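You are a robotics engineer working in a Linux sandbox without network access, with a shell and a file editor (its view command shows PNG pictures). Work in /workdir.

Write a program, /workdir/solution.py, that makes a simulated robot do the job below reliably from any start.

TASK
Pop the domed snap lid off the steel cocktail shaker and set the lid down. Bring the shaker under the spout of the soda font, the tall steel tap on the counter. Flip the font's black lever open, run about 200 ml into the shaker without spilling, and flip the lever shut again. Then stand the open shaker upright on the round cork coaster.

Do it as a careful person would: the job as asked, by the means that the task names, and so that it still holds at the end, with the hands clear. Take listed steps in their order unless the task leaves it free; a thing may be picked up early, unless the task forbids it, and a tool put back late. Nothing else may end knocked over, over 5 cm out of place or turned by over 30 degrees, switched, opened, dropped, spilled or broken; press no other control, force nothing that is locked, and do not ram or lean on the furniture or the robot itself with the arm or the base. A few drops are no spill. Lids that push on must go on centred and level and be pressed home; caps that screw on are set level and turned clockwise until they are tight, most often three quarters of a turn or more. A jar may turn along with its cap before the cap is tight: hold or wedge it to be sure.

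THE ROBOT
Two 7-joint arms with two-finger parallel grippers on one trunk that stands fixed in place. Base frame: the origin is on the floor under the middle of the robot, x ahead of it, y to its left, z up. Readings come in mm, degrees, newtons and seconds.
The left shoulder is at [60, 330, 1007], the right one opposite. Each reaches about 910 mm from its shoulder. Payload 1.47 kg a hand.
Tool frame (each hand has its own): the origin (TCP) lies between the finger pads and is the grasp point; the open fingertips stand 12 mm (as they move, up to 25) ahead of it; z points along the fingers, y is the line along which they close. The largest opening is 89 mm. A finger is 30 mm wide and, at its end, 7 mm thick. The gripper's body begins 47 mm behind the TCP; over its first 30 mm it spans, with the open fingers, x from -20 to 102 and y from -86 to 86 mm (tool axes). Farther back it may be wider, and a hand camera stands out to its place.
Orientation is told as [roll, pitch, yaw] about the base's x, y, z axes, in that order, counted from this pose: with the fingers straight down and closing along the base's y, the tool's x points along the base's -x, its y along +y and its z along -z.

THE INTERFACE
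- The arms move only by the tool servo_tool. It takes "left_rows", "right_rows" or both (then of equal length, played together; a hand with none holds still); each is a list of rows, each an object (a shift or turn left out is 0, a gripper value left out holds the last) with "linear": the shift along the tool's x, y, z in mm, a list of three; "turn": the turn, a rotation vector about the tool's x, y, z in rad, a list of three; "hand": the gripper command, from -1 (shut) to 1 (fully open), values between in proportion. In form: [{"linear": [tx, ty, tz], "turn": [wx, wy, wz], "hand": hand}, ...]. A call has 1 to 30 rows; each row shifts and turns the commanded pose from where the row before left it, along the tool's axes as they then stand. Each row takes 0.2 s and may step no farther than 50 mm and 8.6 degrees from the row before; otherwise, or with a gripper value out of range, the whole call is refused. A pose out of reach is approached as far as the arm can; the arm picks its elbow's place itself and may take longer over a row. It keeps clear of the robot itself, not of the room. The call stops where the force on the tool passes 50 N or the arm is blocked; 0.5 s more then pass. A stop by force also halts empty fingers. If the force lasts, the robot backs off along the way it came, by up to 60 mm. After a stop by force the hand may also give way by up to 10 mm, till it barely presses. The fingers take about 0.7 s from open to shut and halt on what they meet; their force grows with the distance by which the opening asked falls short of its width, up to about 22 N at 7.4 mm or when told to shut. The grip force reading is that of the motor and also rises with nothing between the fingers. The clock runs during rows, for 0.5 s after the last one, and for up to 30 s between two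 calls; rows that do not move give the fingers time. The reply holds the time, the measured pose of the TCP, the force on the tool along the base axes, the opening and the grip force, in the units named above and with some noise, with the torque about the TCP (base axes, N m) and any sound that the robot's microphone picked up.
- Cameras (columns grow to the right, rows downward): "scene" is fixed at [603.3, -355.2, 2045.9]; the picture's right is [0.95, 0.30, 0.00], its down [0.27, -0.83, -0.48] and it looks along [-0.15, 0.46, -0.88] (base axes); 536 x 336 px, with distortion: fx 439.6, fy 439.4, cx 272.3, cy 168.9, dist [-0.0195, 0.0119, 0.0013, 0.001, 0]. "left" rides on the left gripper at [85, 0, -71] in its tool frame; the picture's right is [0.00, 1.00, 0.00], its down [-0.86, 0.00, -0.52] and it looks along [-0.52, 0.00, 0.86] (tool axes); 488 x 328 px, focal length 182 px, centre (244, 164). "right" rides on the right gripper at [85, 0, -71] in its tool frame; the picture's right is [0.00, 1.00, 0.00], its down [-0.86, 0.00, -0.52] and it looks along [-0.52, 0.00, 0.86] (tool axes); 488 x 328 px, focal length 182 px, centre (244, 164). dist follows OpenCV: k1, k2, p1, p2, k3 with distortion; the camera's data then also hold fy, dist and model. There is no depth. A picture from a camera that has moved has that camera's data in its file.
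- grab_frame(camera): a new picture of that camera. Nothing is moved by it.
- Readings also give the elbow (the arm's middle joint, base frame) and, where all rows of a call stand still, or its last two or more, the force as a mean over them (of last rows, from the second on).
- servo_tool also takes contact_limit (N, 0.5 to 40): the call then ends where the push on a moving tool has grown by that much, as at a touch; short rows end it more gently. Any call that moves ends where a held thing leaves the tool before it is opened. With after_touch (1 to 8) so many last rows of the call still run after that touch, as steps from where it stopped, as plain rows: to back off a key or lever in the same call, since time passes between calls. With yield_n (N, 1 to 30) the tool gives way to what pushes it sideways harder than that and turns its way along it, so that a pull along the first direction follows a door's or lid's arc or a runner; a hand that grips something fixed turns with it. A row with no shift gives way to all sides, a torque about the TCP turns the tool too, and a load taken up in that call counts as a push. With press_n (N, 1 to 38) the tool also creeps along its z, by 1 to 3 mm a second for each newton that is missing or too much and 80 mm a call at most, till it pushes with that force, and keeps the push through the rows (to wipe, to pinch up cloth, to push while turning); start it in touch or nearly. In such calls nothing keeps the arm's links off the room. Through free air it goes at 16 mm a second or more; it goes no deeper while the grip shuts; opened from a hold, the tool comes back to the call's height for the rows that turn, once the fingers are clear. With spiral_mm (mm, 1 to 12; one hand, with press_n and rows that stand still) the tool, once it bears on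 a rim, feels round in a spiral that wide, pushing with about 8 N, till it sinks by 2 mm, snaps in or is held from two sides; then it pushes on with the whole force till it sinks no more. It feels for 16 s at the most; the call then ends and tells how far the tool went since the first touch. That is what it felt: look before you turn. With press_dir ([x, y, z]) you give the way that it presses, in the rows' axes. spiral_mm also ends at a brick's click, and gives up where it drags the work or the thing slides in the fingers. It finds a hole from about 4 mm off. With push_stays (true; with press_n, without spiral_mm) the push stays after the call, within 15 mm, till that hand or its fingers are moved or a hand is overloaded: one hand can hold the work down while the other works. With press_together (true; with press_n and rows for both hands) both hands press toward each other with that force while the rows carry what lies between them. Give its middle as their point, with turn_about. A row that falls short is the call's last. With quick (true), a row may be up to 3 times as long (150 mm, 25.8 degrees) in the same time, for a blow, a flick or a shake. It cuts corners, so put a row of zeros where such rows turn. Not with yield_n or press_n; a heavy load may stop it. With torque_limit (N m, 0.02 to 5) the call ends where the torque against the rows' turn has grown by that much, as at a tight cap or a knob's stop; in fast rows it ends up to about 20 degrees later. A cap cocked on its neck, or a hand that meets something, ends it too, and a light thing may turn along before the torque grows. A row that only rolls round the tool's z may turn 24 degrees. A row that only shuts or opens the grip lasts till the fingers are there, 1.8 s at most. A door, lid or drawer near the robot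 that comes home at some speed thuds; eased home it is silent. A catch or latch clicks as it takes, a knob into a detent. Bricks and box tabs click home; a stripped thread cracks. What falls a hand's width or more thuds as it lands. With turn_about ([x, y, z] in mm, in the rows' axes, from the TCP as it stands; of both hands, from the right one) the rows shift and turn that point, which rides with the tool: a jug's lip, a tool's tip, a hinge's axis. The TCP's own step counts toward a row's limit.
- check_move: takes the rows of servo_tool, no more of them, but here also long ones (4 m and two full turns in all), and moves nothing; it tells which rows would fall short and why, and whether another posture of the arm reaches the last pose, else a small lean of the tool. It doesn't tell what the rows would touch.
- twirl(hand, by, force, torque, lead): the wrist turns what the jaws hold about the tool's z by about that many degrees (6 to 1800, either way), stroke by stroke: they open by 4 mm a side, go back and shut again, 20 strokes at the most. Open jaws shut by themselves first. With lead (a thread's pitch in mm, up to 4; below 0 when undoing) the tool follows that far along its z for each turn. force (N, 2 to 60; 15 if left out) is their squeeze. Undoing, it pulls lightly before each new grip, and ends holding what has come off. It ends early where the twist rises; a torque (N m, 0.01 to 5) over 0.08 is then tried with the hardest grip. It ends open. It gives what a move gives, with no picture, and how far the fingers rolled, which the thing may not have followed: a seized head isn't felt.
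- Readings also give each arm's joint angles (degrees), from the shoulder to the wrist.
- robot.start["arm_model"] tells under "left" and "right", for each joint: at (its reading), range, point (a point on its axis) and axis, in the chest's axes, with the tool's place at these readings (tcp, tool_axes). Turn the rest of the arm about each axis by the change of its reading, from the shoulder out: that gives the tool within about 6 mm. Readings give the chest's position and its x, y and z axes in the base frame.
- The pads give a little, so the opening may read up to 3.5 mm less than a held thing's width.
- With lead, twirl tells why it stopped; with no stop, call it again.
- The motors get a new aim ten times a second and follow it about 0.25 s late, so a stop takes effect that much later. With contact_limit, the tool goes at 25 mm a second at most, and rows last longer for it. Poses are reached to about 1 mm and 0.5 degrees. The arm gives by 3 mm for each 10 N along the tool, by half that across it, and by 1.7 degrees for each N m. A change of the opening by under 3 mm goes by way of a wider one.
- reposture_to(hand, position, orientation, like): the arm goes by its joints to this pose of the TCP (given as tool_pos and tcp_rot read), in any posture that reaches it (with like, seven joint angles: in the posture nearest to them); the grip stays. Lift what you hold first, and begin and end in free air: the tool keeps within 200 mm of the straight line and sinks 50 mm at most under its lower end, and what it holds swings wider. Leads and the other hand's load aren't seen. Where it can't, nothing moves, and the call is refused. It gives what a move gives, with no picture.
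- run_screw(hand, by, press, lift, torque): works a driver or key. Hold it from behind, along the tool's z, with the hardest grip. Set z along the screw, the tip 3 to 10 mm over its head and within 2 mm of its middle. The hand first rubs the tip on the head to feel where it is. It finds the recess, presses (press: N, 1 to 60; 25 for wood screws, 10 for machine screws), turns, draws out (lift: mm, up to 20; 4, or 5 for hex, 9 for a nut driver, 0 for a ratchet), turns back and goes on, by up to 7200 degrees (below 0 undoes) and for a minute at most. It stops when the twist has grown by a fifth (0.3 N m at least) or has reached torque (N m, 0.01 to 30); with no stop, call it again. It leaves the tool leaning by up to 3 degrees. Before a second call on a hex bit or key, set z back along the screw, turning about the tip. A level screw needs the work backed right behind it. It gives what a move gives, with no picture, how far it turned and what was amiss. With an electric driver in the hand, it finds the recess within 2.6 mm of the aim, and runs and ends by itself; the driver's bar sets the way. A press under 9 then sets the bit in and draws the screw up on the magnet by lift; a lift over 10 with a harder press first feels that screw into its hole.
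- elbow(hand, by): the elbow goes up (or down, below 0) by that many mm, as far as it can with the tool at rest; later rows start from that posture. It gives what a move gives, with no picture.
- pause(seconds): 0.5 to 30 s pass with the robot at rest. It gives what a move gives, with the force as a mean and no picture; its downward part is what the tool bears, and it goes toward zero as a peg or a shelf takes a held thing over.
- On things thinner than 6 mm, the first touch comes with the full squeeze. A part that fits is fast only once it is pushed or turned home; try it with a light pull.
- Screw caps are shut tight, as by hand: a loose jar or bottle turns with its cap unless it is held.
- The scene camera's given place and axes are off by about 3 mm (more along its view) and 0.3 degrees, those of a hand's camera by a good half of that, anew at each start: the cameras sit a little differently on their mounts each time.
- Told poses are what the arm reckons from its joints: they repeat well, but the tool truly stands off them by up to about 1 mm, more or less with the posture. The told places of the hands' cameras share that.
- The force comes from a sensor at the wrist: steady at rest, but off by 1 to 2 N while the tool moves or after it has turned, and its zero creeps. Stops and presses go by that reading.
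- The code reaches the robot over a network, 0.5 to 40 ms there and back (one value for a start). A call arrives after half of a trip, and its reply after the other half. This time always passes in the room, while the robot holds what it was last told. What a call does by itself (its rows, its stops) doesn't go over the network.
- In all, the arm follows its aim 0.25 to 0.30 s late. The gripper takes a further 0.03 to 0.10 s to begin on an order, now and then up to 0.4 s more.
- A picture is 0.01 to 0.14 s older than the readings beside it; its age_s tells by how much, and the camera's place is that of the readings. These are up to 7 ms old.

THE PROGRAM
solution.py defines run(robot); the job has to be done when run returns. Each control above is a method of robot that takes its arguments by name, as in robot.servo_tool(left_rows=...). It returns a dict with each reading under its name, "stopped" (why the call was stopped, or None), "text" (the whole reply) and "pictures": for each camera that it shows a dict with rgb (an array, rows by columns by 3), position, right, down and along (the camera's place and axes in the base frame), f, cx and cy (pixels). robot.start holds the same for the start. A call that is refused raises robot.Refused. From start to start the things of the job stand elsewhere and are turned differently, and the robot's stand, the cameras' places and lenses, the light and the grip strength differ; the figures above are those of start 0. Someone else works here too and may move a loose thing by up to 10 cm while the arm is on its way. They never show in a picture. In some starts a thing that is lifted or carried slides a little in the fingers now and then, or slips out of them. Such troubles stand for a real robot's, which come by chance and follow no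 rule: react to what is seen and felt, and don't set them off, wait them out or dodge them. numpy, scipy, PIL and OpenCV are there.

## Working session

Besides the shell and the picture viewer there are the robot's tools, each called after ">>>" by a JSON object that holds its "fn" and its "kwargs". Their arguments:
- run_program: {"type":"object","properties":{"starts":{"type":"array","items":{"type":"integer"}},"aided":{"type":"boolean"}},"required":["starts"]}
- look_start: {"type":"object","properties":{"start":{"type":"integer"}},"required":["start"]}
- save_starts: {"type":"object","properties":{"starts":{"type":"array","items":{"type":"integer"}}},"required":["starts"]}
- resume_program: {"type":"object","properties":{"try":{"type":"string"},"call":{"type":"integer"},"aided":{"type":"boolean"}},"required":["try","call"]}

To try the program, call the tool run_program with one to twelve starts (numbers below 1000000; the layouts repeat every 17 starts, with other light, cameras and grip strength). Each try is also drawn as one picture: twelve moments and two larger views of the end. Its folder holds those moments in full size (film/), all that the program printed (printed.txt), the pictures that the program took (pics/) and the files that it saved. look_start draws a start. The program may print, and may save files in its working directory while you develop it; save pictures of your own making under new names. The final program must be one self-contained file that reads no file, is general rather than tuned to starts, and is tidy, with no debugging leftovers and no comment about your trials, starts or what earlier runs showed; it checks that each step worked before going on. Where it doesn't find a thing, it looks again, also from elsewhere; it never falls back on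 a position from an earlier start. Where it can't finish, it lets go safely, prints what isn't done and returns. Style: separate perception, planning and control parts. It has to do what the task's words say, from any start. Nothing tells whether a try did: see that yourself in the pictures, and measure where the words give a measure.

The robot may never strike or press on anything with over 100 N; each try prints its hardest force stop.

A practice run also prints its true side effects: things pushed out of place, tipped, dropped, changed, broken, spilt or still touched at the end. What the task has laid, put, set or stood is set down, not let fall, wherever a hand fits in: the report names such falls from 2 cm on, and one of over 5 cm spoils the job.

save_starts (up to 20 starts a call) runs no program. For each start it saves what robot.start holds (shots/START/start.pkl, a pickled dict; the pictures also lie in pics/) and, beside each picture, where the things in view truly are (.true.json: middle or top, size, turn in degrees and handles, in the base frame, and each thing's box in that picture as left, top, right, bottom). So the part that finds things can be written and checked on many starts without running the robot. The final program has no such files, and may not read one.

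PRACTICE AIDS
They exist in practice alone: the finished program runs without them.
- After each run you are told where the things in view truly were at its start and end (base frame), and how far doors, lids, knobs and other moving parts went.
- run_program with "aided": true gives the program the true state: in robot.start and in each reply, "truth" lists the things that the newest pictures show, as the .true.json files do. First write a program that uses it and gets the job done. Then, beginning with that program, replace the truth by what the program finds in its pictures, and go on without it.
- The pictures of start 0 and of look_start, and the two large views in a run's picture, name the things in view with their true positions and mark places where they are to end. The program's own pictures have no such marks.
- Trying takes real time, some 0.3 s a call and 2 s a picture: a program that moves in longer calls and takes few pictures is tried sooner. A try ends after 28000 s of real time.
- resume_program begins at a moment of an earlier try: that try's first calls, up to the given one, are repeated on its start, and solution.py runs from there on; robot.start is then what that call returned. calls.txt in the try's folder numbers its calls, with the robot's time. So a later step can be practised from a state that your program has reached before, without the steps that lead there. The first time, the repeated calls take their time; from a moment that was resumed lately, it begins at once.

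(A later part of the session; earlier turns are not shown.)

```bash
cd /workdir && cat src/p4* src/p5*
```

```text
CORK_TINT = np.array([0.22, 0.35])
DARK = -1.15  # log brightness that tells the shaker's inside from its outside
WORK_MIDDLE, WORK_HALF_SIZE = np.array([590.0, 0.0, 0.0]), (450, 660)
COUNTER_HEIGHTS = np.arange(700, 1101, 16)
STRAY = 140.0  # how far from its last place a loose thing is looked for
SURE = 0.25  # the least score of a match that is believed
SURE_OF_LID = 0.35  # higher for the fallen lid, which is tried in so many attitudes


def work_grid(height, step):
    return Grid(WORK_MIDDLE + height * Z, WORK_HALF_SIZE, step)


def cork_discs(grid, views):
    """For each cell, how much it looks like the middle of a cork disc with no cork round it."""
    cork, seen = np.zeros((2, *grid.shape), np.float32)
    for view in views:
        pixels = view.project(grid.points + COASTER_THICKNESS * Z)
        clear = view.sample(view.clear, pixels)
        off = (view.sample(view.tint, pixels)[..., :2] - CORK_TINT) / (0.09, 0.14)
        cork += clear * np.exp(-(off ** 2).sum(-1))
        seen += clear
    outer, hole = grid.disc(COASTER_RADIUS + 25), grid.disc(COASTER_RADIUS + 7)
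    ring = outer - np.pad(hole, (len(outer) - len(hole)) // 2)

    def share(mask):
        kernel = mask / mask.sum()
        return cv2.filter2D(cork, -1, kernel) / np.maximum(cv2.filter2D(seen, -1, kernel), 0.2 * len(views))

    return share(grid.disc(COASTER_RADIUS - 3)) - share(ring)


def find_coaster(views, grids):
    """The coaster on one of the level grids; given several, its height is found as well."""
    found = []
    for grid in grids:
        likeness = cork_discs(grid, views)
        cell = grid.peaks(likeness, 1)[0]
        found.append((float(likeness[cell]), grid.points[cell]))
    likeness, place = max(found, key=lambda item: item[0])
    match = refine(COASTER, Pose(place), views, (X, Y, Z) if len(grids) > 1 else (X, Y), steps=(4, 2, 1, 0.5))
    return Match(match.pose, min(match.score, likeness))


def find_shut_shaker(views, grid):
    """The shaker with its lid on. The two nearest cameras tell how high it stands."""
    pose = search(SHUT_SHAKER, grid, views).pose
    near = sorted(views, key=lambda view: norm(view.eye - pose.p))[:2]
    return best_of(refine(SHUT_SHAKER, pose.shifted(rise * Z), near, (X, Y, Z), steps=(6, 3, 1.5))
                   for rise in range(-40, 41, 20))


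def find_near(shape, place, views, reach=STRAY):
    """An upright shape at or round the place where it last stood."""
    return best_of([search(shape, Grid(place, reach, 4), views, patch=40), refine(shape, Pose(place), views)])


def refine_lid(pose, views):
    return refine(LID, pose, views, turns=[2 * Z] if abs(pose.z[2]) < 0.9 else [], pivot=LID_MIDDLE)


def mouth_is_open(shaker, views):
    """Whether views from above look into the shaker at `shaker`: its inside is much darker than its lid."""
    mouth = Grid(shaker + TIN_HEIGHT * Z, TIN_RADIUS - 8, 4)
    inside = mouth.disc(TIN_RADIUS - 8) > 0
    return np.median([view.sample(view.tint, view.project(mouth.points))[inside, 2] for view in views]) < DARK


def find_lid_on(shaker, views):
    """The lid on the shaker that stands at `shaker`, seated or askew."""
    seat = Pose(shaker + LID_SEAT * Z)
    askew = [seat.shifted(6 * Z + off * heading(yaw)).turned(tilt * heading(yaw + 90))
             for yaw in range(0, 360, 45) for off, tilt in ((8, 12), (22, 19))]
    starts = sorted((refine(LID, pose, views, (X, Y, Z), steps=(3, 1.5)) for pose in [seat, *askew]),
                    key=lambda match: -match.score)
    return best_of(refine(LID, start.pose, views, (X, Y, Z), (X, Y), (2, 1), LID_MIDDLE) for start in starts[:2])


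def looks_grey(place, views):
    """Whether the views show something without colour at `place`."""
    patches = [(view, view.project(Grid(place, 16, 4).points)) for view in views]
    tints = np.vstack([view.sample(view.tint, pixels)[view.sample(view.clear, pixels) > 0.5] for view, pixels in patches])
    return len(tints) > 0 and np.abs(np.median(tints, 0)[:2]).max() < 0.12


def find_fallen_lid(views, grid, vacant):
    """The lid on the `vacant` cells of a grid, however it has come to rest: upright, on its knob or on its side."""
    vacant = vacant & (cork_discs(grid, views) < SURE)
    found = []
    for tilt, yaw in [(0, 0), (180, 180), *itertools.product([LID_LYING], range(0, 360, 15))]:
        rest = Pose(0 * Z).turned(tilt * Y).turned(yaw * Z)
        lowest = min(height * rest.z[2] - radius * norm(level(rest.z)) for height, radius in LID_PROFILE)
        rest = rest.shifted(-level(rest.apply(LID_MIDDLE)) - lowest * Z)
        shape = Shape([Lathe(LID_PROFILE, LID.parts[0].creases, rest)], shown=LID.shown)
        trust = 0.8 if tilt == 180 else 1.0  # on its knob it shows a bare circle, which is easily fitted
        for cell in grid.peaks(vacant * score_map(shape, grid, views, patch=50), 2):
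            pose, fit = refine_lid(rest.shifted(grid.points[cell]), views)
            found.append(Match(pose, trust * fit if looks_grey(pose.apply(LID_MIDDLE), views) else 0.0))
    return best_of(found)


def find_font(views, grid):
    """The font: first its column anywhere on the grid, then the way its spout points."""
    column = Shape([Lathe(COLUMN_PROFILE, COLUMN.creases)], spacing=8)
    found = []
    for cell in grid.peaks(score_map(column, grid, views), 4):
        foot = refine(column, Pose(grid.points[cell]), views, steps=(3, 1.5)).pose.p
        poses = [Pose(foot - COLUMN.place.p).turned(yaw * Z, foot) for yaw in range(-90, 91, 6)]
        pose = max(poses, key=lambda pose: scores(FONT, pose, views, np.zeros((1, 6)), 7)[0])
        found.append(refine(FONT, pose, views, (X, Y), (0.6 * Z,), steps=(2, 1, 0.5)))
    return best_of(found)


def lever_shape(angle):
    """The lever's handle alone, opened by `angle`, in the font's frame."""
    handle = Lathe(zip(HANDLE.heights, HANDLE.radii), place=HANDLE.place.turned(-angle * Y))
    return Shape([handle], screens=[VALVE], spacing=3)


def lever_angle(font, views):
    """How far the lever stands open."""
    angles = np.arange(-3.0, 44.0)
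    return float(angles[np.argmax([scores(lever_shape(a), font, views, np.zeros((1, 6)), 1)[0] for a in angles])])


def shaker_hull(pose):
    """A convex point set that covers the open shaker."""
    ring = heading(np.arange(0.0, 360, 30))
    return pose.apply(np.vstack([(TIN.radii[i] + 6) * ring + TIN.heights[i] * Z for i in (0, -1)]))


def grip_height(width):
    """Roughly how far above the shaker's base the pads are, told by its taper."""
    return GRIP_HEIGHT + (width - GRIP_WIDTH) / TAPER


def find_in_hand(view, tool, width):
    """The open shaker between the fingers, where it may have slid and swung."""
    across, ahead = tool.R[:, 1], tool.z
    up = np.cross(across, ahead)
    between_pads = grip_height(width) * Z
    hanging = Pose(tool.p, np.column_stack([across, ahead, up])) @ Pose(-between_pads)
    shifts = box((-2, 0, 2), range(-15, 16, 3), range(-9, 10, 3)) @ hanging.R.T
    starts = []
    for lean in range(-27, 46, 3):
        pose = hanging.turned(-lean * across, tool.p)
        fit = scores(SHAKER_MOUTH, pose, [view], np.hstack([shifts, 0 * shifts]), 3)
        starts.append(Match(pose.shifted(shifts[fit.argmax()]), fit.max()))
    starts.sort(key=lambda match: -match.score)
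    found = [refine(SHAKER_MOUTH, start.pose, [view], hanging.R.T, (across,), (1, 0.5, 0.25), TIN_HEIGHT * Z)
             for start in starts[:6]]
    return max(found, key=lambda match: match.score - 0.01 * norm(match.pose.apply(between_pads) - tool.p))


class CounterMap:
    """Where the counter is, where it is bare, and where something tall stands on it."""

    SLICE = 75.0

    def __init__(self, views, landmark):
        self.grid = grid = work_grid(landmark[2], 5)
        plain = [self._plain(view) for view in views]
        regions = ndimage.label(np.any([ndimage.binary_erosion(mask, iterations=2) for mask in plain], 0))[0]
        beside = regions[self.within(landmark, 3 * COASTER_RADIUS) & (regions > 0)]
        core = regions == np.bincount(beside, minlength=2)[1:].argmax() + 1
        self.bare = ndimage.binary_dilation(core, iterations=4, mask=np.any(plain, 0))
        outline = np.zeros(grid.shape, np.uint8)
        if self.bare.any():
            cv2.fillConvexPoly(outline, cv2.convexHull(np.argwhere(self.bare.T).astype(np.int32)), 1)
        self.top = outline > 0
        tall = self.top.copy()
        for view, mask in zip(views, plain):
            drop = view.eye[2] - landmark[2]
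            if drop > 2 * self.SLICE:
                beyond = view.eye + (grid.points - view.eye) * drop / (drop - self.SLICE)
                tall &= ~(mask & self.bare)[grid.cell(beyond)]
        self.tall = self._blobs(ndimage.binary_fill_holes(tall), 27)

    def _blobs(self, mask, radius):
        return cv2.morphologyEx(mask.astype(np.uint8), cv2.MORPH_OPEN, self.grid.disc(radius)) > 0

    def _plain(self, view):
        """The cells that look like smooth, grey, light counter in this view."""
        edges = cv2.dilate(np.linalg.norm(view.edges(), axis=2), np.ones((2, 2)))
        tint = view.tint
        plain = (edges < 0.3) & (np.abs(tint[..., :2]).max(2) < 0.07) & (tint[..., 2] > -0.7) & (view.clear > 0)
        return self._blobs(view.sample(plain.astype(np.float32), view.project(self.grid.points)) > 0.9, 12)

    def clear(self, discs):
        """Take known things, given as (place, radius), off the map of tall things."""
        self.tall = self._blobs(self.tall & ~np.any([self.within(*disc) for disc in discs], 0), 22)

    def within(self, place, radius):
        return np.linalg.norm(self.grid.points[..., :2] - place[:2], axis=2) <= radius

    def distance_to(self, mask):
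        return ndimage.distance_transform_edt(~mask) * self.grid.step if mask.any() else np.full(mask.shape, 999.0)

    def search_grid(self, step):
        """A grid over the counter's top."""
        points = self.grid.points[self.top] if self.top.any() else self.grid.points.reshape(-1, 3)
        return Grid((points.min(0) + points.max(0)) / 2, np.ptp(points, axis=0)[:2] / 2, step)


class Scene:
    """Where the things of the job stand: the places of their undersides, and the poses of the font and the loose lid."""

    def __init__(self, views, newest):
        coaster = find_coaster(views, [work_grid(height, 8) for height in COUNTER_HEIGHTS])
        grid = CounterMap(views, coaster.pose.p).search_grid(6)
        shaker = find_shut_shaker(newest, grid)
        self.height = shaker.pose.p[2]
        self.map = CounterMap(views, self.on_counter(coaster.pose.p))
        font = find_font(newest, self.map.search_grid(6))
        found = {"coaster": coaster, "shaker": shaker, "font": font}
        self.missing = [name for name, match in found.items() if match.score < SURE]
        self.coaster, self.shaker, self.font, self.lid = self.on_counter(coaster.pose.p), shaker.pose.p, font.pose, None
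        self.shaker_shape = SHUT_SHAKER
        self.map.clear([(self.shaker, 90), (self.coaster, 70), (self.font.p, TRAY_RADIUS + 10)])
        self.map.tall |= self.map.within(self.font.apply(COLUMN.place.p), COLUMN.radii.max())

    def on_counter(self, place):
        return level(place) + self.height * Z

    def correct_height(self, height):
        self.height = height
        self.coaster, self.font = self.on_counter(self.coaster), Pose(self.on_counter(self.font.p), self.font.R)

    def lid_cells(self):
        """The cells of the map where the loose lid is in the way; upright, only with its knob and dome."""
        if self.lid is None:
            return np.zeros_like(self.map.top)
        return self.map.within(self.lid.apply(LID_MIDDLE), LID_RADIUS / 2 if is_upright(self.lid) else LID_RADIUS)

    def footing(self, place):
        """The nearest spot where the shaker can stand flat: on the tray, the coaster or the counter."""
        for middle, top, inner, outer in ((self.font.p, TRAY_HEIGHT, 40, TRAY_RADIUS + 35),
                                          (self.coaster, COASTER_THICKNESS, 15, COASTER_RADIUS + 35)):
            offset = level(place - middle)
            if norm(offset) < (inner + outer) / 2:
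                return middle + unit(offset) * min(norm(offset), inner) + top * Z
            if norm(offset) < outer:
                return middle + unit(offset) * outer
        return self.on_counter(place)

    def sight_shaker(self, views, reach=STRAY):
        match = find_near(self.shaker_shape, self.shaker, views, reach)
        if match.score >= SURE:
            self.shaker = match.pose.p
        return match.score >= SURE

    def sight_coaster(self, views):
        match = find_coaster(views, [Grid(self.coaster, STRAY + 2 * COASTER_RADIUS, 4)])
        if match.score >= SURE:
            self.coaster = match.pose.p
        return match.score >= SURE

    def sight_font(self, views):
        match = refine(FONT, self.font, views, (X, Y), (0.4 * Z,), steps=(2, 1, 0.5))
        if match.score >= SURE:
            self.font = match.pose
        return match.score >= SURE

    def sight_lid(self, views, expected):
        match = refine_lid(expected, views)
        self.lid = match.pose if match.score >= SURE else None
        return self.lid is not None

    def search_lid(self, views, place, reach, shaker):
        """Find the fallen lid on the counter within `reach` of `place`; the open shaker has the pose `shaker`."""
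        counter, grid = self.map, Grid(self.on_counter(place), reach, 5)
        taken = ~counter.top | (counter.distance_to(counter.tall) < 30) | counter.within(shaker.p, TIN_RADIUS + 20)
        match = find_fallen_lid([view.behind([shaker_hull(shaker)]) for view in views], grid,
                                ~taken[counter.grid.cell(grid.points)])
        self.lid = match.pose if match.score >= SURE_OF_LID else None
        return self.lid is not None


# ======================================================================================
# Planning: arm postures
# ======================================================================================


class Kinematics:
    """One arm's joint model. Joint angles are in degrees."""

    WEIGHTS = np.array([0.5, 1, 0.5, 1, 1, 1, 0.3])

    def __init__(self, model, chest):
        self.rest = np.array(model["at"], float)
        self.lowest, self.highest = np.array(model["range"], float).T
        self.axes = unit(model["axis"]) @ chest.R.T
        self.pivots = chest.apply(model["point"])
        self.tool = chest @ Pose(model["tcp"], Rotation.from_matrix(np.transpose(model["tool_axes"])).as_matrix())
        self.shoulder = self.pivots[0]

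    def forward(self, joints):
        """The tool's pose, and each joint's axis and a point on it."""
        carried, axes, pivots = Pose([0, 0, 0]), [], []
        for axis, pivot, turn in zip(self.axes, self.pivots, rotation(self.axes * (joints - self.rest)[:, None])):
            axes.append(carried.R @ axis)
            pivots.append(carried.apply(pivot))
            carried = carried @ Pose(pivot - turn @ pivot, turn)
        return carried @ self.tool, np.array(axes), np.array(pivots)

    def solve(self, goal, joints, liked=None, rounds=30):
        """Joints that reach `goal` from `joints` by the least motion, and the miss in mm."""
        joints = np.array(joints, float)
        give = np.ones(7) if liked is None else self.WEIGHTS ** -2
        for left in range(rounds, 0, -1):
            tool, axes, pivots = self.forward(joints)
            error = np.r_[goal.p - tool.p, 200 * np.radians(tool.turn_to(goal))]
            drawn = liked is not None and left > rounds / 4
            if norm(error) < 0.5 and not drawn:
                break
            jacobian = np.vstack([np.cross(axes, tool.p - pivots).T, 200 * axes.T])
            pull = 0.3 * np.radians(liked - joints) if drawn else np.zeros(7)
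            damped = (jacobian * give) @ jacobian.T + 80 * np.eye(6)
            change = np.degrees(pull + give * (jacobian.T @ np.linalg.solve(damped, error - jacobian @ pull)))
            joints = np.clip(joints + change * min(1, 20 / np.abs(change).max()), self.lowest, self.highest)
        return joints, norm(error)

    def posture(self, goal, liked):
        """Joints that reach `goal` and stay near the `liked` ones, and the miss in mm."""
        return self.solve(goal, liked, np.array(liked, float), rounds=60)

    def follow(self, joints, goals):
        """The joints after straight moves through `goals`, and the worst strain on the way."""
        worst = 0.0
        for goal in goals:
            for step in self.forward(joints)[0].steps_to(goal, 60, 15):
                joints, miss = self.solve(step, joints, rounds=10)
                worst = max(worst, self.strain(joints, miss))
        return joints, worst

    def strain(self, joints, miss=0.0):
        """Near 0 for an easy posture, 1 or more close to a joint's stop or beyond reach."""
        room = np.minimum(joints - self.lowest, self.highest - joints).min()
        return max(0.0, (30 - room) / 20) ** 2 + max(0.0, miss - 1)
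```

```bash
cd /workdir && cat src/p6* src/p7*
```

```text
# ======================================================================================
# Planning: where to look, grip, carry and put down
# ======================================================================================

HOLDER_POSTURE = np.array([75, 28, -90, 145, 95, 110, -145.0])  # suits a level hand
HELPER_POSTURE = np.array([45, 5, -10, 95, 0, 45, 10.0])  # suits a hand that points forward and down
LOOKOUTS = [  # poses of the holder and the helper from which the whole workspace is in view
    (Pose((440, 330, 1270), pointing(-68, 15)), Pose((440, -320, 1320), pointing(60, 27))),
    (Pose((420, 260, 1380), pointing(-40, 35)), Pose((420, -150, 1400), pointing(25, 40))),
    (Pose((400, 430, 1330), pointing(-25, 20)), Pose((400, -400, 1330), pointing(20, 20))),
]
STANDOFF, HOVER = 110.0, 170.0  # how far behind a grip, and how far above that, a hand waits
ENTRY = 150.0  # the straight way in under the spout
CARRY_HEIGHT = TRAY_HEIGHT + 13.0
STRIDE = 25.0  # the grip is checked each time the shaker has gone this far
GRIP_SLANT, FONT_SLANT = 55.0, 20.0  # liked angles between the holder's fingers and the line from its shoulder
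HAND_DISCS = np.array([(0, 45), (70, 60), (130, 45), (195, 45), (260, 45)])  # distance behind the shaker, radius
HAND_BALLS = np.array([(0, 0, -5, 30), (0, -35, -60, 40), (0, 35, -60, 40), (70, 0, -85, 40), (0, 0, -135, 55),
                       (0, 0, -210, 65)])  # middles in the tool frame, and radii
TRUNK_FRONT = 80.0  # the helper's hand stays ahead of this x
HOLDER_TOP = 185.0  # how high the shaker and the hand that holds it reach
KNOB_GRIP = 65.0  # height of the grasp above the lid's underside, with the fingertips on the dome
KNOB_OPENING, RIM_OPENING = 60.0, 30.0
RIM_PINCHES = [Pose((4.5, side * (LID_RADIUS - 1.5), -1), rotation(35 * Y) @ rotation(roll * Z)).backed(24)
               for side in (-1, 1) for roll in (0, 180)]  # grips on the lid's skirt, in the lid's frame
LID_LIFT = 36.0
LEVER_GRIP = 92.0  # height of the grasp above the lever's pivot
LEVER_OPEN = 39.0

LidMove = namedtuple("LidMove", "grip end opening rest")  # the tool's two poses, its opening, the lid's last pose


def side_grip(place, yaw):
    """The holder's pose for gripping a shaker that stands at `place`."""
    return Pose(place + GRIP_HEIGHT * Z, pointing(yaw, 5)).backed(2)


def shortfall(room, wanted, scale):
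    return (np.maximum(wanted - room, 0) / scale) ** 2


class Planner:
    def __init__(self, scene, holder, helper):
        self.scene, self.holder, self.helper = scene, holder, helper

    def _crowding(self, lifted):
        """A function that rates shaker places and hand yaws by how near they come to obstacles and edges."""
        counter, lid = self.scene.map, self.scene.lid
        room, lid_room, inland = map(counter.distance_to, (counter.tall, self.scene.lid_cells(), ~counter.top))
        hand_passes_over = lifted and lid is not None and is_upright(lid)
        lid_weights = np.where(HAND_DISCS[:, 0] == 0, 5, 0.02 if hand_passes_over else 1)

        def crowding(places, yaws):
            cells = counter.grid.cell(places[:, None] - HAND_DISCS[:, :1] * heading(yaws)[:, None])
            to_things, to_lid = (shortfall(gaps[cells], HAND_DISCS[:, 1] + 20, 15) for gaps in (room, lid_room))
            return to_things.sum(1) + to_lid @ lid_weights + shortfall(inland[counter.grid.cell(places)], 60, 20)

        return crowding

    def liked_yaw(self, place, slant):
        return bearing(place - self.holder.shoulder) - slant

    def holding_yaw(self, place, slant, joints=None):
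        """From which side the holder holds the shaker at `place`; with `joints`, it comes from those."""
        crowding, liked = self._crowding(lifted=False), self.liked_yaw(place, slant)

        def cost(yaw):
            grip = side_grip(place, yaw)
            start = self.holder.posture(grip, HOLDER_POSTURE)[0] if joints is None else joints
            strain = self.holder.follow(start, [grip, grip.backed(STANDOFF)])[1]
            places = np.array([place, place - STANDOFF * heading(yaw)])
            return strain + crowding(places, np.full(2, yaw)).mean() + abs(yaw - liked) / 100

        return min(liked + np.arange(-30, 41, 10), key=cost)

    def hover(self, yaw):
        """Where the holder waits above its way to the shaker, and a posture that leads on from there."""
        grip = side_grip(self.scene.shaker, yaw)
        way_back = [grip.backed(STANDOFF), grip.backed(STANDOFF).shifted(HOVER * Z)]
        return way_back[-1], self.holder.follow(self.holder.posture(grip, HOLDER_POSTURE)[0], way_back)[0]

    def route(self, start, start_yaw, goal, goal_yaw):
        """Stations (place, yaw) for carrying the shaker, bowed round what stands in the way."""
        crowding, aside = self._crowding(lifted=True), np.cross(Z, unit(level(goal - start)))

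        def stations(bow, wave):
            share = np.linspace(0, 1, 101)
            offset = bow * np.sin(np.pi * share) + wave * np.sin(2 * np.pi * share)
            places = start + share[:, None] * (goal - start) + offset[:, None] * aside
            run = np.r_[0, np.cumsum(np.linalg.norm(np.diff(places, axis=0), axis=1))]
            count = int(max(run[-1] / STRIDE, abs(goal_yaw - start_yaw) / 8)) + 1
            picked = np.searchsorted(run + share, (run[-1] + 1) * np.linspace(0, 1, count + 1)[1:] - 1e-6)
            places, yaws = places[picked], start_yaw + share[picked] * (goal_yaw - start_yaw)
            return crowding(places, yaws).sum() + run[-1] / STRIDE, list(zip(places, yaws))

        options = [stations(bow, wave) for bow in range(-160, 161, 20) for wave in range(-80, 81, 20)]
        return min(options, key=lambda option: option[0])[1]

    def lid_place(self, lid, shaker, yaw):
        """A bare spot near `lid`, out of the later way of the shaker, which is now held at `shaker` and `yaw`."""
        scene, counter = self.scene, self.scene.map
        cells = counter.grid.points
        entry = scene.font.p - ENTRY * heading(self.liked_yaw(scene.font.p, FONT_SLANT))
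        hand_at_coaster = scene.coaster - 300 * heading(self.liked_yaw(scene.coaster, GRIP_SLANT))
        lanes = itertools.pairwise([shaker, entry, scene.font.p, entry, scene.coaster, hand_at_coaster])
        aside = np.min([distance_to_line(cells, *lane) for lane in lanes], 0)
        free = counter.bare | counter.within(shaker, 2 * TIN_RADIUS)  # the shaker's shadow is no obstacle
        room = counter.distance_to(~free | counter.within(scene.coaster, COASTER_RADIUS))
        reach = np.linalg.norm((cells - self.helper.shoulder)[..., :2], axis=2)
        wrists = cells + 150 * (self.helper.shoulder - cells) / reach[..., None].clip(1)
        apart = np.min([distance_to_line(shaker - back * heading(yaw), cells, wrists) for back in HAND_DISCS[:, 0]], 0)
        cost = (np.linalg.norm((cells - lid)[..., :2], axis=2) / 150
                + shortfall(room, LID_RADIUS + 10, 6) + shortfall(aside, 105, 25)
                + shortfall(counter.distance_to(~counter.top), 120, 50))
        cost[(apart < 125) | (reach < 320) | (reach > 780) | (room < 25)] = np.inf
        if np.isinf(cost.min()):
            raise Trouble("there is no room for the lid")
        return scene.on_counter(cells[np.unravel_index(cost.argmin(), cost.shape)])

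    def knob_move(self, lid, place, turn=0.0):
        """Taking a lid that stands about upright at the pose `lid` by its knob, to `place`."""
        def grip(pose):
            yaw = bearing(pose.p - self.helper.shoulder) + turn
            upright = Pose(pose.p + KNOB_GRIP * Z - 5 * heading(yaw), pointing(yaw, 55))
            return upright.turned(np.degrees(np.cross(Z, pose.z)), pose.p)

        return LidMove(grip(lid), grip(Pose(place)), KNOB_OPENING, Pose(place))

    def lid_rescues(self, shaker, yaw):
        """The free ways to pick up the fallen lid and set it down, upright or else on its knob; the best first."""
        lid, counter = self.scene.lid, self.scene.map
        place = self.lid_place(lid.p, shaker, yaw)
        if is_upright(lid):
            moves = [self.knob_move(lid, place, turn) for turn in (0, 30, -30, 60, -60)]
        else:
            rests = [Pose(place + LID_HEIGHT * Z).turned(180 * Y).turned(turn * Z) for turn in range(0, 360, 45)]
            starts = [Pose(lid.p, rest.R) if lid.z[2] < -0.9 else lid for rest in rests]
            moves = [LidMove(start @ pinch, rest @ pinch, RIM_OPENING, rest)
                     for pinch in RIM_PINCHES for start, rest in zip(starts, rests)]
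        holder = [counter.within(shaker - back * heading(yaw), radius + 10) for back, radius in HAND_DISCS]
        room = counter.distance_to(np.any([counter.tall, *holder], 0))

        def cost(move):
            carried = move.grip.shifted(LID_LIFT * Z).steps_to(move.end.shifted(LID_LIFT * Z), 40, 30)
            way = [move.grip.shifted(HOVER * Z), move.grip, *carried, move.end]
            balls = np.vstack([HAND_BALLS, [*move.end.inverse().apply(move.rest.apply(LID_MIDDLE)), 20]])
            middles = np.array([pose.apply(balls[:, :3]) for pose in way])
            low = middles[..., 2] - balls[:, 3] < self.scene.height + HOLDER_TOP
            crowded = low & (room[counter.grid.cell(middles)] < balls[:, 3])
            if crowded.any() or (middles[..., 0] - balls[:, 3]).min() < TRUNK_FRONT:
                return np.inf
            strain = self.helper.follow(self.helper.posture(way[0], HELPER_POSTURE)[0], way)[1]
            return strain + norm(move.grip.turn_to(move.end)) / 400

        costs = [cost(move) for move in moves]
        return [moves[i] for i in np.argsort(costs) if costs[i] < 1.3]

    def overhead(self, place):
        """The helper's pose for looking down on `place`."""
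        yaw = bearing(place - self.helper.shoulder)
        poses = [Pose(place + 325 * Z - back * heading(yaw), pointing(yaw, 55)) for back in (15, 80, 150, 220)]
        return self._easiest([[pose] for pose in poses])[0]

    def _easiest(self, ways):
        """Of several lists of poses, given in the order of liking, the one that suits the helper best."""
        def cost(numbered):
            rank, way = numbered
            return self.helper.follow(self.helper.posture(way[0], HELPER_POSTURE)[0], way)[1] + 0.05 * rank

        return min(enumerate(ways), key=cost)[1]

    def aslant(self, place):
        """The helper's pose for looking at `place` from the side, under a shaker that is held over it."""
        yaws = bearing(place - self.helper.shoulder) + np.array([60, 80, 40, 20])
        return self._easiest([[Pose(place + 290 * Z - 130 * heading(yaw), pointing(yaw, 45))] for yaw in yaws])[0]

    def lever_turned(self, pose, by):
        """A pose that has gone along with the lever as it opened `by` degrees."""
        font = self.scene.font
        return pose.turned(-by * font.R[:, 1], font.apply(LEVER_PIVOT))

    def lever_grip(self):
        """The helper's pose for gripping the shut lever."""
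        handle = self.scene.font.apply(LEVER_PIVOT + LEVER_GRIP * Z)
        facing = bearing(self.scene.font.R[:, 0])
        yaw = facing + np.clip(0.8 * (bearing(handle - self.helper.shoulder) - facing), -35, 35)
        grips = [Pose(handle, pointing(yaw, pitch)).backed(5) for pitch in (20, 15, 10, 5)]
        return self._easiest([[grip.backed(STANDOFF), grip, self.lever_turned(grip, LEVER_OPEN)] for grip in grips])[1]


# ======================================================================================
# Control: arms and cameras
# ======================================================================================

CAMERAS = ("left", "right", "scene")
ROW_TIME, MOST_ROWS, FULL_OPENING = 0.2, 30, 89.0
SIDE_GIVE = 0.15  # mm that the arm gives sideways for each newton
TOUCH = 3.0  # the push at which a careful move stops


class Arm:
    """One arm: its readings, and moves to poses in the base frame."""

    def __init__(self, body, side):
        start = body.robot.start
        self.body, self.side = body, side
        self.model = Kinematics(start["arm_model"][side], Pose(start["chest position"], np.transpose(start["chest axes"])))
        self.aim = self.pose

    def reading(self, name):
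        return self.body.readings[f"{self.side}_{name}"]

    @property
    def pose(self):
        return Pose.from_reading(self.reading("tool_pos"), self.reading("tcp_rot"))

    @property
    def joints(self):
        return np.array(self.reading("joint angles"), float)

    @property
    def width(self):
        return self.reading("width")

    @property
    def force(self):
        return np.array(self.reading("contact_force"), float)

    def play(self, poses, opening=None, **options):
        """Pass through `poses`, one to a row. Returns why the arm stopped short, or None."""
        rows = []
        for before, pose in itertools.pairwise([self.aim, *poses]):
            rows.append({"linear": ((pose.p - before.p) @ before.R).tolist(),
                         "turn": (np.radians(before.turn_to(pose)) @ before.R).tolist()})
        if opening is not None:
            rows[0]["hand"] = float(np.clip(2 * opening / FULL_OPENING - 1, -1, 1))
        for first in range(0, len(rows), MOST_ROWS):
            reply = self.body.call("servo_tool", **{f"{self.side}_rows": rows[first:first + MOST_ROWS]}, **options)
            stop = reply["stopped"] or ("out of reach" if "out of reach" in reply["text"] else None)
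            if stop:
                self.aim = self.pose
                return stop
        self.aim = poses[-1]
        return None

    def move(self, goal, speed=150.0, opening=None, touch=None):
        """Go straight to `goal`; with `touch`, stop where a push of that many newtons is felt."""
        if norm(self.aim.p - self.pose.p) > 2.5 or norm(self.aim.turn_to(self.pose)) > 1.5:
            self.aim = self.pose
        poses = self.aim.steps_to(goal, speed * ROW_TIME, min(8.0, 1 + speed / 20))
        return self.play([*poses, goal], opening, **({"contact_limit": touch} if touch else {}))

    def grip(self, opening):
        self.play([self.aim], opening)
        return self.width

    def clasp(self):
        """Shut the fingers, and give way sideways till both press alike."""
        across = self.aim.R[:, 1]
        unloaded = self.force
        self.grip(0)
        for _ in range(3):
            push = (self.force - unloaded) @ across
            if abs(push) < TOUCH:
                break
            self.play([self.aim.shifted(SIDE_GIVE * push * across)] * 2)
        return self.width

    def travel(self, goal, liked):
        """Go through free air to `goal`: straight if that is easy, else by the joints. False if it can't."""
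        return (self.model.follow(self.joints, [goal])[1] < 1 and not self.move(goal)) or self.swing(goal, liked)

    def swing(self, goal, liked):
        """Go through free air to `goal`, ending in a posture like the `liked` one."""
        joints, miss = self.model.posture(goal, liked)
        if miss > 3:
            return False
        try:
            self.body.call("reposture_to", hand=self.side, position=goal.p.tolist(),
                           orientation=goal.rpy().tolist(), like=joints.tolist())
            self.aim = goal
            self.play([goal])
        except self.body.robot.Refused:
            if self.model.follow(self.joints, [goal])[1] < 1:
                self.move(goal)
        if norm(self.pose.p - goal.p) > 8:
            self.aim = self.pose
            return False
        return True

    def outline(self, own_camera):
        """Convex point sets that cover the arm, as far as a camera can see it."""
        pad, tip = self.width / 2, 14 + 12 * np.sqrt(max(0.0, 1 - self.width / FULL_OPENING))
        parts = [box((-25, 34), (-50, 50), (-130, -47))]
        for sign in (-1, 1):
            knuckle = box((-17, 17), (sign * pad, sign * (pad + 24)), (tip - 48,))
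            parts.append(np.vstack([knuckle, box((-16, 16), (sign * pad, sign * (pad + 9)), (tip,))]))
            parts.append(np.vstack([knuckle, box((-20, 20), (sign * 20, sign * (pad + 44)), (-52,))]))
        if own_camera:
            return [self.pose.apply(part) for part in parts]
        parts.append(box((0, 105), (-25, 25), (-120, -55)))
        pivots = self.model.forward(self.joints)[2]
        chain = [self.model.shoulder - 270 * Z, *pivots[[0, 2, 3, 4, 6]], self.pose.backed(110).p]
        ball = 70 * unit([corner for corner in box(*[(-1, 0, 1)] * 3) if corner.any()])
        return [self.pose.apply(part) for part in parts] + [np.vstack([a + ball, b + ball]) for a, b in itertools.pairwise(chain)]


class Body:
    """The robot with its newest readings."""

    def __init__(self, robot):
        self.robot = robot
        self.readings = dict(robot.start)
        self.left, self.right = Arm(self, "left"), Arm(self, "right")

    @property
    def time(self):
        return self.readings["time"]

    def call(self, control, **arguments):
        reply = getattr(self.robot, control)(**arguments)
        self.readings.update(reply)
        return reply

    def view(self, camera, picture):
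        return View(picture, [part for arm in (self.left, self.right) for part in arm.outline(arm.side == camera)])

    def start_views(self):
        return {camera: self.view(camera, picture) for camera, picture in self.robot.start["pictures"].items()}

    def look(self, *cameras):
        return [self.view(camera, self.call("grab_frame", camera=camera)["pictures"][camera]) for camera in cameras]

    def sight(self, finder, *cameras):
        """Whether `finder` succeeds with new pictures of these cameras or, failing that, of all."""
        return finder(self.look(*cameras)) or finder(self.look(*CAMERAS))
```

```bash
cd /workdir && cat src/p8* src/p9*
```

```text
# ======================================================================================
# Control: the two hands
# ======================================================================================

TRIES = 4


class Holder:
    """The hand that grips the shaker from the side and carries it upright."""

    def __init__(self, body, scene, planner):
        self.body, self.arm, self.scene, self.planner = body, body.left, scene, planner
        self.seat = None  # the shaker's pose in the tool frame, when the fingers were `width` apart
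        self.width = 0.0
        self.sight_error = np.zeros(3)

    @property
    def yaw(self):
        return bearing(self.arm.aim.z)

    @property
    def holds(self):
        return self.seat is not None and self.arm.width > GRIP_WIDTH - 12

    @property
    def shaker(self):
        return self.arm.pose @ self.seat

    def slipped(self):
        """The shaker tapers, so the fingers move when it slides between them."""
        return abs(self.arm.width - self.width) > 0.25

    def tool_for(self, place, yaw):
        """The tool's pose that has the held shaker upright at `place`."""
        axes = pointing(yaw, np.clip(np.degrees(np.arctan2(-self.seat.z[2], self.seat.z[0])), -4, 30))
        return Pose(place - axes @ self.seat.p, axes)

    def close_in(self, yaw, distances=(STANDOFF, STANDOFF / 2, 0)):
        """Go round the standing shaker, looking on the way, and grip it. False if it isn't where it was."""
        for distance in distances:
            expected = self.scene.shaker
            stop = self.arm.move(side_grip(expected, yaw).backed(distance), touch=TOUCH)
            seen = self.body.sight(self.scene.sight_shaker, "left", "right")
            if stop or not seen or norm(self.scene.shaker - expected) > (25 if distance == STANDOFF else 8):
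                return False
            if distance == STANDOFF:
                self.arm.move(side_grip(self.scene.shaker, yaw).backed(distance), touch=TOUCH)
        if abs(self.arm.grip(0) - GRIP_WIDTH) > 3:
            self.arm.grip(FULL_OPENING)
            return False
        across = unit(level(self.arm.pose.R[:, 1]))
        self.stands_at(self.scene.shaker + across * (across @ (self.arm.pose.p - self.scene.shaker)))
        return True

    def stands_at(self, place):
        """Note that the gripped shaker stands at `place`."""
        self.scene.shaker, self.seat, self.width = place, self.arm.pose.inverse() @ Pose(place), self.arm.width

    def back_off(self):
        """Take the open fingers back, out of the shaker's reach."""
        ahead = (self.scene.shaker - self.arm.aim.p) @ heading(self.yaw)
        self.arm.move(self.arm.aim.backed(np.clip(STANDOFF - ahead, 0, STANDOFF + 20)), speed=80)

    def see_shaker(self):
        """The held shaker's pose in the tool frame, as the hand's camera shows it."""
        for _ in range(2):
            match = find_in_hand(*self.body.look("left"), self.arm.pose, self.arm.width)
            if match.score >= SURE:
                return self.arm.pose.inverse() @ match.pose
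        raise Trouble("the open shaker can't be made out in the hand")

    def calibrate(self):
        """Learn the camera's mounting error while the shaker still sits as it was gripped."""
        self.sight_error = np.clip(self.see_shaker().p - self.seat.p, -8, 8)

    def inspect(self):
        seen = self.see_shaker()
        self.seat, self.width = seen.shifted(-self.sight_error), self.arm.width

    def lift(self):
        """Have the shaker upright at carrying height, whatever it has done in the fingers."""
        for _ in range(2 * TRIES):
            if not self.holds:
                self.regrip(self.scene.footing(self.shaker.p))
            self.inspect()
            askew = angle_between(self.seat.z, side_grip(0 * Z, 0).R[2]) > 7
            slid = abs(self.seat.inverse().p[2] - GRIP_HEIGHT) > 20
            self.arm.move(self.tool_for(self.scene.on_counter(self.shaker.p) + CARRY_HEIGHT * Z, self.yaw), speed=40)
            if self.slipped():
                continue
            if not (askew or slid):
                return
            footing = self.scene.footing(self.shaker.p)
            self.arm.move(self.tool_for(self.scene.on_counter(footing) + CARRY_HEIGHT * Z, self.yaw), touch=TOUCH)
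            if self.put_down(footing):
                self.regrip(footing)
        raise Trouble("the shaker won't stay in the hand")

    def regrip(self, place):
        """Let go of the shaker, which stands at or near `place`, and grip it anew."""
        self.seat, self.scene.shaker = None, place
        self.arm.grip(FULL_OPENING)
        for _ in range(TRIES):
            self.back_off()
            if self.body.sight(self.scene.sight_shaker, "left", "right"):
                self.scene.shaker[2] = self.scene.footing(self.scene.shaker)[2]
                if self.close_in(self.yaw):
                    return
        raise Trouble("the shaker can't be gripped again")

    def carry(self, goal, yaw):
        """Take the shaker over the spot `goal`, minding the grip after every stride."""
        for _ in range(3 * TRIES):
            for place, turn in self.planner.route(self.scene.on_counter(self.shaker.p), self.yaw, goal, yaw):
                if self.arm.move(self.tool_for(place + CARRY_HEIGHT * Z, turn), touch=TOUCH) or self.slipped():
                    break
            else:
                return
            self.lift()
        raise Trouble("the shaker can't be carried on")

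    def put_down(self, place):
        """Lower the shaker till it stands on `place`, and open the fingers. False if it stops above."""
        for _ in range(3):
            touched = self.arm.move(self.tool_for(place - 10 * Z, self.yaw), speed=10, touch=TOUCH)
            if self.holds and self.slipped() and self.scene.shaker_shape is OPEN_SHAKER:
                self.inspect()
            if not self.holds or self.shaker.p[2] < place[2] + (6 if touched else -5):
                self.scene.shaker, self.seat = level(self.shaker.p) + place[2] * Z, None
                self.arm.grip(FULL_OPENING)
                return True
        return False


class Helper:
    """The hand that looks on, pops the lid and works the lever."""

    KNOB_WIDTHS, RIM_WIDTHS, LEVER_WIDTHS = (28, 42), (0.5, 10), (15, 29)

    def __init__(self, body, scene, planner):
        self.body, self.arm, self.scene, self.planner = body, body.right, scene, planner
        self.lid_move = self.lever_grip = None

    def go(self, goal):
        return self.arm.travel(goal, HELPER_POSTURE)

    def look_from(self, *poses):
        """The views from these poses or, if the hand can't get there, from where it is."""
        views = []
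        for pose in poses:
            self.go(pose)
            views += self.body.look("right")
        return views

    def look_over(self, place):
        """Views of `place` from the side and from above."""
        return self.look_from(self.planner.aslant(place), self.planner.overhead(place))

    @property
    def has_lid(self):
        if self.lid_move is None:
            return False
        least, most = self.KNOB_WIDTHS if self.lid_move.opening == KNOB_OPENING else self.RIM_WIDTHS
        return least < self.arm.width < most

    def hover_over_lid(self, moves):
        """Bring the open fingers close above the fallen lid. Returns the first of the `moves` that allows it."""
        for move in moves[:TRIES]:
            if self.arm.swing(move.grip.shifted(HOVER * Z), HELPER_POSTURE):
                self.lid_move = move
                if not self.arm.move(move.grip.shifted(45 * Z), opening=move.opening, touch=TOUCH):
                    return move
                self.leave_lid()
        return None

    def take_lid(self, move):
        """From above, grip the lid as `move` says."""
        self.lid_move = move
        self.arm.move(move.grip.shifted(45 * Z), opening=move.opening)
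        if not self.arm.move(move.grip.shifted(-4 * Z), touch=TOUCH) or self.arm.pose.p[2] < move.grip.p[2] + 4:
            self.arm.clasp()
        return self.has_lid

    def put_lid_down(self):
        """Carry the lid towards its place and lower it till it stands. False if it left the fingers before."""
        arm, end = self.arm, self.lid_move.end
        height = max(self.lid_move.grip.p[2], end.p[2]) + LID_LIFT
        for pose, speed in ((Pose(level(arm.aim.p) + height * Z, arm.aim.R), 40),
                            (Pose(level(end.p) + height * Z, end.R), 120), (end.shifted(LID_LIFT * Z), 120)):
            if arm.move(pose, speed) or not self.has_lid:
                break
        lowest = Pose(level(arm.aim.p) + (end.p[2] - 10) * Z, arm.aim.R)
        for _ in range(3):
            if not self.has_lid or (arm.move(lowest, speed=15, touch=TOUCH - 1) and arm.pose.p[2] < end.p[2] + 22):
                break
        return self.has_lid

    def leave_lid(self):
        """Open the fingers and lift them clear."""
        self.arm.grip(self.lid_move.opening)
        self.lid_move = None
        height = max(self.arm.aim.p[2] + 40, self.scene.height + 290)
        self.arm.move(Pose(level(self.arm.aim.p) + height * Z, self.arm.aim.R))
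        self.arm.grip(FULL_OPENING)

    def face_lever(self):
        """Wait in front of the lever, and place the font more exactly from there."""
        if not self.go(self.planner.lever_grip().backed(STANDOFF)):
            raise Trouble("the lever is out of reach")
        if not self.body.sight(self.scene.sight_font, "right", "left"):
            raise Trouble("the font can't be made out from close by")

    def take_lever(self, angle=0.0):
        """Grip the lever, which stands open by `angle`."""
        for _ in range(TRIES):
            grip = self.planner.lever_turned(self.planner.lever_grip(), angle)
            self.arm.move(grip.backed(STANDOFF), opening=FULL_OPENING)
            if not self.arm.move(grip, touch=TOUCH) and self.LEVER_WIDTHS[0] < self.arm.clasp() < self.LEVER_WIDTHS[1]:
                self.lever_grip = self.planner.lever_turned(self.arm.aim, -angle)
                return
            self.leave_lever()
            self.face_lever()
        raise Trouble("the lever can't be gripped")

    def flip(self, start, end):
        """Turn the gripped lever from one angle to another."""
        self.arm.play([self.planner.lever_turned(self.lever_grip, angle) for angle in np.linspace(start, end, 6)[1:]])

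    def shut_lever(self, angle):
        """Flip the gripped lever back from `angle`, and ease it against its stop."""
        self.flip(angle, 1)
        self.arm.move(self.planner.lever_turned(self.lever_grip, -2), speed=10, touch=2 * TOUCH)

    def leave_lever(self):
        self.lever_grip = None
        self.arm.grip(FULL_OPENING)
        self.arm.move(self.arm.aim.backed(STANDOFF))

    def see_lever_shut(self):
        """Look at the lever, and shut it if it isn't."""
        for _ in range(TRIES):
            angle = lever_angle(self.scene.font, self.body.look("right", "left"))
            if angle < 6:
                return
            self.take_lever(angle)
            self.shut_lever(angle)
            self.leave_lever()
        raise Trouble("the lever won't shut")


# ======================================================================================
# Control: the job
# ======================================================================================

WANTED, SHORT = 200.0, 30.0  # ml: the amount, and how much less of it calls for more
FLOW = 36.0  # ml a second, counted from the start of one flip to the start of the other
ML_PER_NEWTON, WEIGHING_ERROR = 102.0, 100.0
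CALL_TIME = 0.5  # what a call adds to a pause


class Job:
    def __init__(self, robot):
        self.body = Body(robot)
        self.scene = self.planner = self.holder = self.helper = None
        self.flaws = []

    def steps(self):
        return [("find the shaker, the font and the coaster", self.survey),
                ("grip the shaker", self.grip_shaker),
                ("pop the lid off and set it down", self.remove_lid),
                ("bring the shaker under the spout", self.bring_to_spout),
                ("run the soda and shut the lever", self.fill),
                ("stand the shaker on the coaster", self.serve)]

    def survey(self):
        body = self.body
        views = list(body.start_views().values())
        for holder_pose, helper_pose in LOOKOUTS:
            body.right.swing(helper_pose, HELPER_POSTURE)
            body.left.swing(holder_pose, HOLDER_POSTURE)
            newest = body.look(*CAMERAS)
            views += newest
            scene = Scene(views, newest)
            if not scene.missing:
                self.scene, self.planner = scene, Planner(scene, body.left.model, body.right.model)
                self.holder, self.helper = Holder(body, scene, self.planner), Helper(body, scene, self.planner)
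                return
        raise Trouble("not found: " + ", ".join(scene.missing))

    def look_around(self, sight):
        """Take the helper to its lookouts until `sight` finds its thing."""
        for _, pose in LOOKOUTS:
            self.helper.go(pose)
            if sight(self.body.look(*CAMERAS)):
                return True
        return False

    def grip_shaker(self):
        scene, holder, arm = self.scene, self.holder, self.body.left
        for _ in range(TRIES + 1):
            self.helper.go(self.planner.overhead(scene.shaker))
            if not (self.body.sight(scene.sight_shaker, "left", "right")
                    or self.look_around(lambda views: scene.sight_shaker(views, 3 * STRAY))):
                raise Trouble("the shaker is nowhere to be seen")
            yaw, expected = self.planner.holding_yaw(scene.shaker, GRIP_SLANT), scene.shaker
            if not arm.swing(*self.planner.hover(yaw)):
                raise Trouble("the shaker is out of reach")
            if self.body.sight(scene.sight_shaker, "left", "right") and norm(scene.shaker - expected) < 25:
                if holder.close_in(yaw):
                    return
                holder.back_off()
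                arm.move(Pose(level(arm.aim.p) + (scene.height + GRIP_HEIGHT + HOVER + 10) * Z, arm.aim.R))
        raise Trouble("the shaker can't be gripped")

    def remove_lid(self):
        scene, holder, helper = self.scene, self.holder, self.helper
        lid = Pose(scene.shaker + LID_SEAT * Z)
        for attempt in range(TRIES):
            last_place = self.set_lid_down(self.pop_lid(lid, attempt == 0))
            if scene.lid is not None:
                break
            views = helper.look_over(scene.shaker)
            if mouth_is_open(scene.shaker, views):
                break
            lid = find_lid_on(scene.shaker, views).pose
        else:
            raise Trouble("the lid won't come off")
        scene.shaker_shape = OPEN_SHAKER
        holder.calibrate()
        if scene.lid is None and not self.rescue_lid(last_place):
            self.flaws.append("the lid fell and could not be set down properly")

    def pop_lid(self, lid, measure):
        """Pull the lid off the held shaker. With `measure`, the touch on its dome gives the counter's height."""
        scene, holder, helper = self.scene, self.holder, self.helper
        place = self.planner.lid_place(scene.shaker, scene.shaker, holder.yaw)
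        if not helper.take_lid(self.planner.knob_move(lid, place)):
            return False
        seated = helper.arm.pose
        if measure:
            scene.correct_height(seated.p[2] - KNOB_GRIP - LID_SEAT)
            holder.stands_at(scene.on_counter(scene.shaker))
            helper.lid_move = self.planner.knob_move(lid, scene.on_counter(place))
        helper.arm.move(seated.shifted(LID_LIFT * Z), speed=20)
        if holder.arm.width < holder.width - 3:
            helper.arm.move(seated, speed=20)
            return False
        return helper.has_lid

    def set_lid_down(self, gripped):
        """Finish the helper's move with the lid, and look whether it stands. Returns where the hand let go."""
        scene, helper = self.scene, self.helper
        rest, scene.lid = helper.lid_move.rest, None
        carried = gripped and helper.put_lid_down()
        last_place = scene.on_counter(helper.arm.pose.p)
        helper.leave_lid()
        if carried:
            scene.sight_lid(helper.look_from(self.planner.overhead(scene.on_counter(rest.p))), rest)
        return last_place

    def find_lid(self, place):
        """Look for the fallen lid, first round `place`, then farther off."""
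        scene = self.scene
        views = self.helper.look_over(place)
        return (scene.search_lid(views + self.body.look("left", "scene"), place, 1.5 * STRAY, self.holder.shaker)
                or self.look_around(lambda more: scene.search_lid(views + more, place, 3 * STRAY, self.holder.shaker)))

    def rescue_lid(self, place):
        """Pick up the lid, which fell near `place`, and set it down. If need be, the shaker makes way."""
        scene, holder, helper = self.scene, self.holder, self.helper
        for _ in range(TRIES):
            if not self.find_lid(place):
                return False
            move = helper.hover_over_lid(self.planner.lid_rescues(holder.shaker.p, holder.yaw))
            if move is None:
                self.bring_to_font()
                move = helper.hover_over_lid(self.planner.lid_rescues(holder.shaker.p, holder.yaw))
            if move is None:
                return False
            expected = scene.lid
            gripped = (scene.sight_lid(self.body.look("right"), expected)
                       and helper.take_lid(move._replace(grip=scene.lid @ expected.inverse() @ move.grip)))
            place = self.set_lid_down(gripped)
            if scene.lid is not None:
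                return True
        self.find_lid(place)
        return False

    def bring_to_font(self):
        """Carry the shaker to where the straight way in under the spout begins."""
        scene, holder = self.scene, self.holder
        yaw = self.planner.holding_yaw(scene.font.p, FONT_SLANT, holder.arm.joints)
        holder.lift()
        holder.carry(scene.font.p - ENTRY * heading(yaw), yaw)
        holder.lift()

    def bring_to_spout(self):
        self.helper.face_lever()
        self.bring_to_font()
        self.body.sight(self.scene.sight_font, "right", "left")
        self.centre_under_spout(self.holder.yaw)

    def centre_under_spout(self, yaw):
        scene, holder = self.scene, self.holder
        for _ in range(TRIES):
            holder.carry(scene.font.p, yaw)
            holder.inspect()
            mouth = holder.shaker.apply(TIN_HEIGHT * Z)
            if norm(level(mouth - scene.font.p)) < 10 and abs(holder.shaker.p[2] - scene.height - CARRY_HEIGHT) < 6:
                return
            holder.lift()
        raise Trouble("the shaker's mouth can't be brought under the spout")

    def weigh(self, seconds):
        """What the holder bears over so many seconds, as ml of water."""
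        return -self.body.call("pause", seconds=seconds)["left_mean force"][2] * ML_PER_NEWTON

    def run_soda(self, amount, weight):
        """Open the lever for about `amount` ml; shut it early if the `weight` doesn't grow. Returns the amount."""
        opened = self.body.time
        shut_at = opened + amount / FLOW
        try:
            self.helper.flip(0, LEVER_OPEN)
            if shut_at - self.body.time > 3.5 and self.weigh(2.0) < weight + 10 and not self.holder.slipped():
                shut_at = opened
            rest = shut_at - self.body.time - CALL_TIME
            if rest > 0 and self.holder.holds:
                self.weigh(max(rest, 0.5))
        finally:
            timed = (self.body.time - opened) * FLOW
            self.helper.shut_lever(LEVER_OPEN)
        weighed = self.weigh(8) - weight
        return timed if weighed > timed - WEIGHING_ERROR or self.holder.slipped() else max(weighed, 0.0)

    def fill(self):
        holder, helper = self.holder, self.helper
        filled = 0.0
        for _ in range(TRIES):
            helper.take_lever()
            weight = self.weigh(8)
            if not holder.slipped():
                filled += self.run_soda(WANTED - filled, weight)
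            helper.leave_lever()
            helper.see_lever_shut()
            if filled > WANTED - SHORT:
                return
            holder.lift()
            self.centre_under_spout(holder.yaw)
        raise Trouble(f"only about {filled:.0f} ml have run")

    def sight_coaster(self):
        """Find the coaster, which the shaker may partly hide."""
        shaker = self.holder.shaker if self.holder.holds else Pose(self.scene.shaker)

        def sight(views):
            return self.scene.sight_coaster([view.behind([shaker_hull(shaker)]) for view in views])

        if not (self.body.sight(sight, "right") or self.look_around(sight)):
            raise Trouble("the coaster is nowhere to be seen")
        return self.scene.coaster

    def serve(self):
        scene, holder, helper = self.scene, self.holder, self.helper
        holder.lift()
        holder.carry(scene.font.p - ENTRY * heading(holder.yaw), holder.yaw)
        for _ in range(TRIES + 1):
            helper.go(self.planner.aslant(scene.coaster))
            coaster = self.sight_coaster()
            holder.carry(coaster, self.planner.holding_yaw(coaster, GRIP_SLANT, holder.arm.joints))
            holder.lift()
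            if norm(self.sight_coaster() - scene.on_counter(holder.shaker.p)) > 6:
                continue
            if not holder.put_down(scene.coaster + COASTER_THICKNESS * Z):
                holder.lift()
                continue
            holder.back_off()
            if not self.body.sight(scene.sight_shaker, "left", "right"):
                raise Trouble("the shaker isn't seen standing")
            if norm(level(scene.shaker - self.sight_coaster())) < 15:
                holder.arm.move(holder.arm.aim.shifted(HOVER * Z))
                return
            holder.regrip(scene.shaker)
            holder.lift()
        raise Trouble("the shaker can't be set on the coaster")

    def let_go(self):
        """Put down what is held, where it can stand, and take the hands away."""
        holder, helper = self.holder, self.helper
        if helper is None:
            return
        if helper.lever_grip is not None:
            helper.leave_lever()
        elif helper.lid_move is not None:
            if helper.has_lid:
                helper.arm.move(helper.arm.aim.shifted(-250 * Z), touch=TOUCH)
            helper.leave_lid()
        if holder.holds:
            footing = self.scene.footing(holder.shaker.p)
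            holder.arm.move(holder.arm.aim.shifted(level(footing - holder.shaker.p)), touch=TOUCH)
            holder.put_down(footing)
        holder.arm.grip(FULL_OPENING)
        holder.back_off()


def run(robot):
    job = Job(robot)
    steps = job.steps()
    for number, (_, step) in enumerate(steps):
        try:
            step()
        except (Trouble, robot.Refused) as trouble:
            job.let_go()
            print(f"Stopped: {trouble}. Not done: " + "; ".join(name for name, _ in steps[number:]) + ".")
            break
    else:
        print("The filled shaker stands on the coaster.")
    for flaw in job.flaws:
        print(f"Not done as asked: {flaw}.")
```

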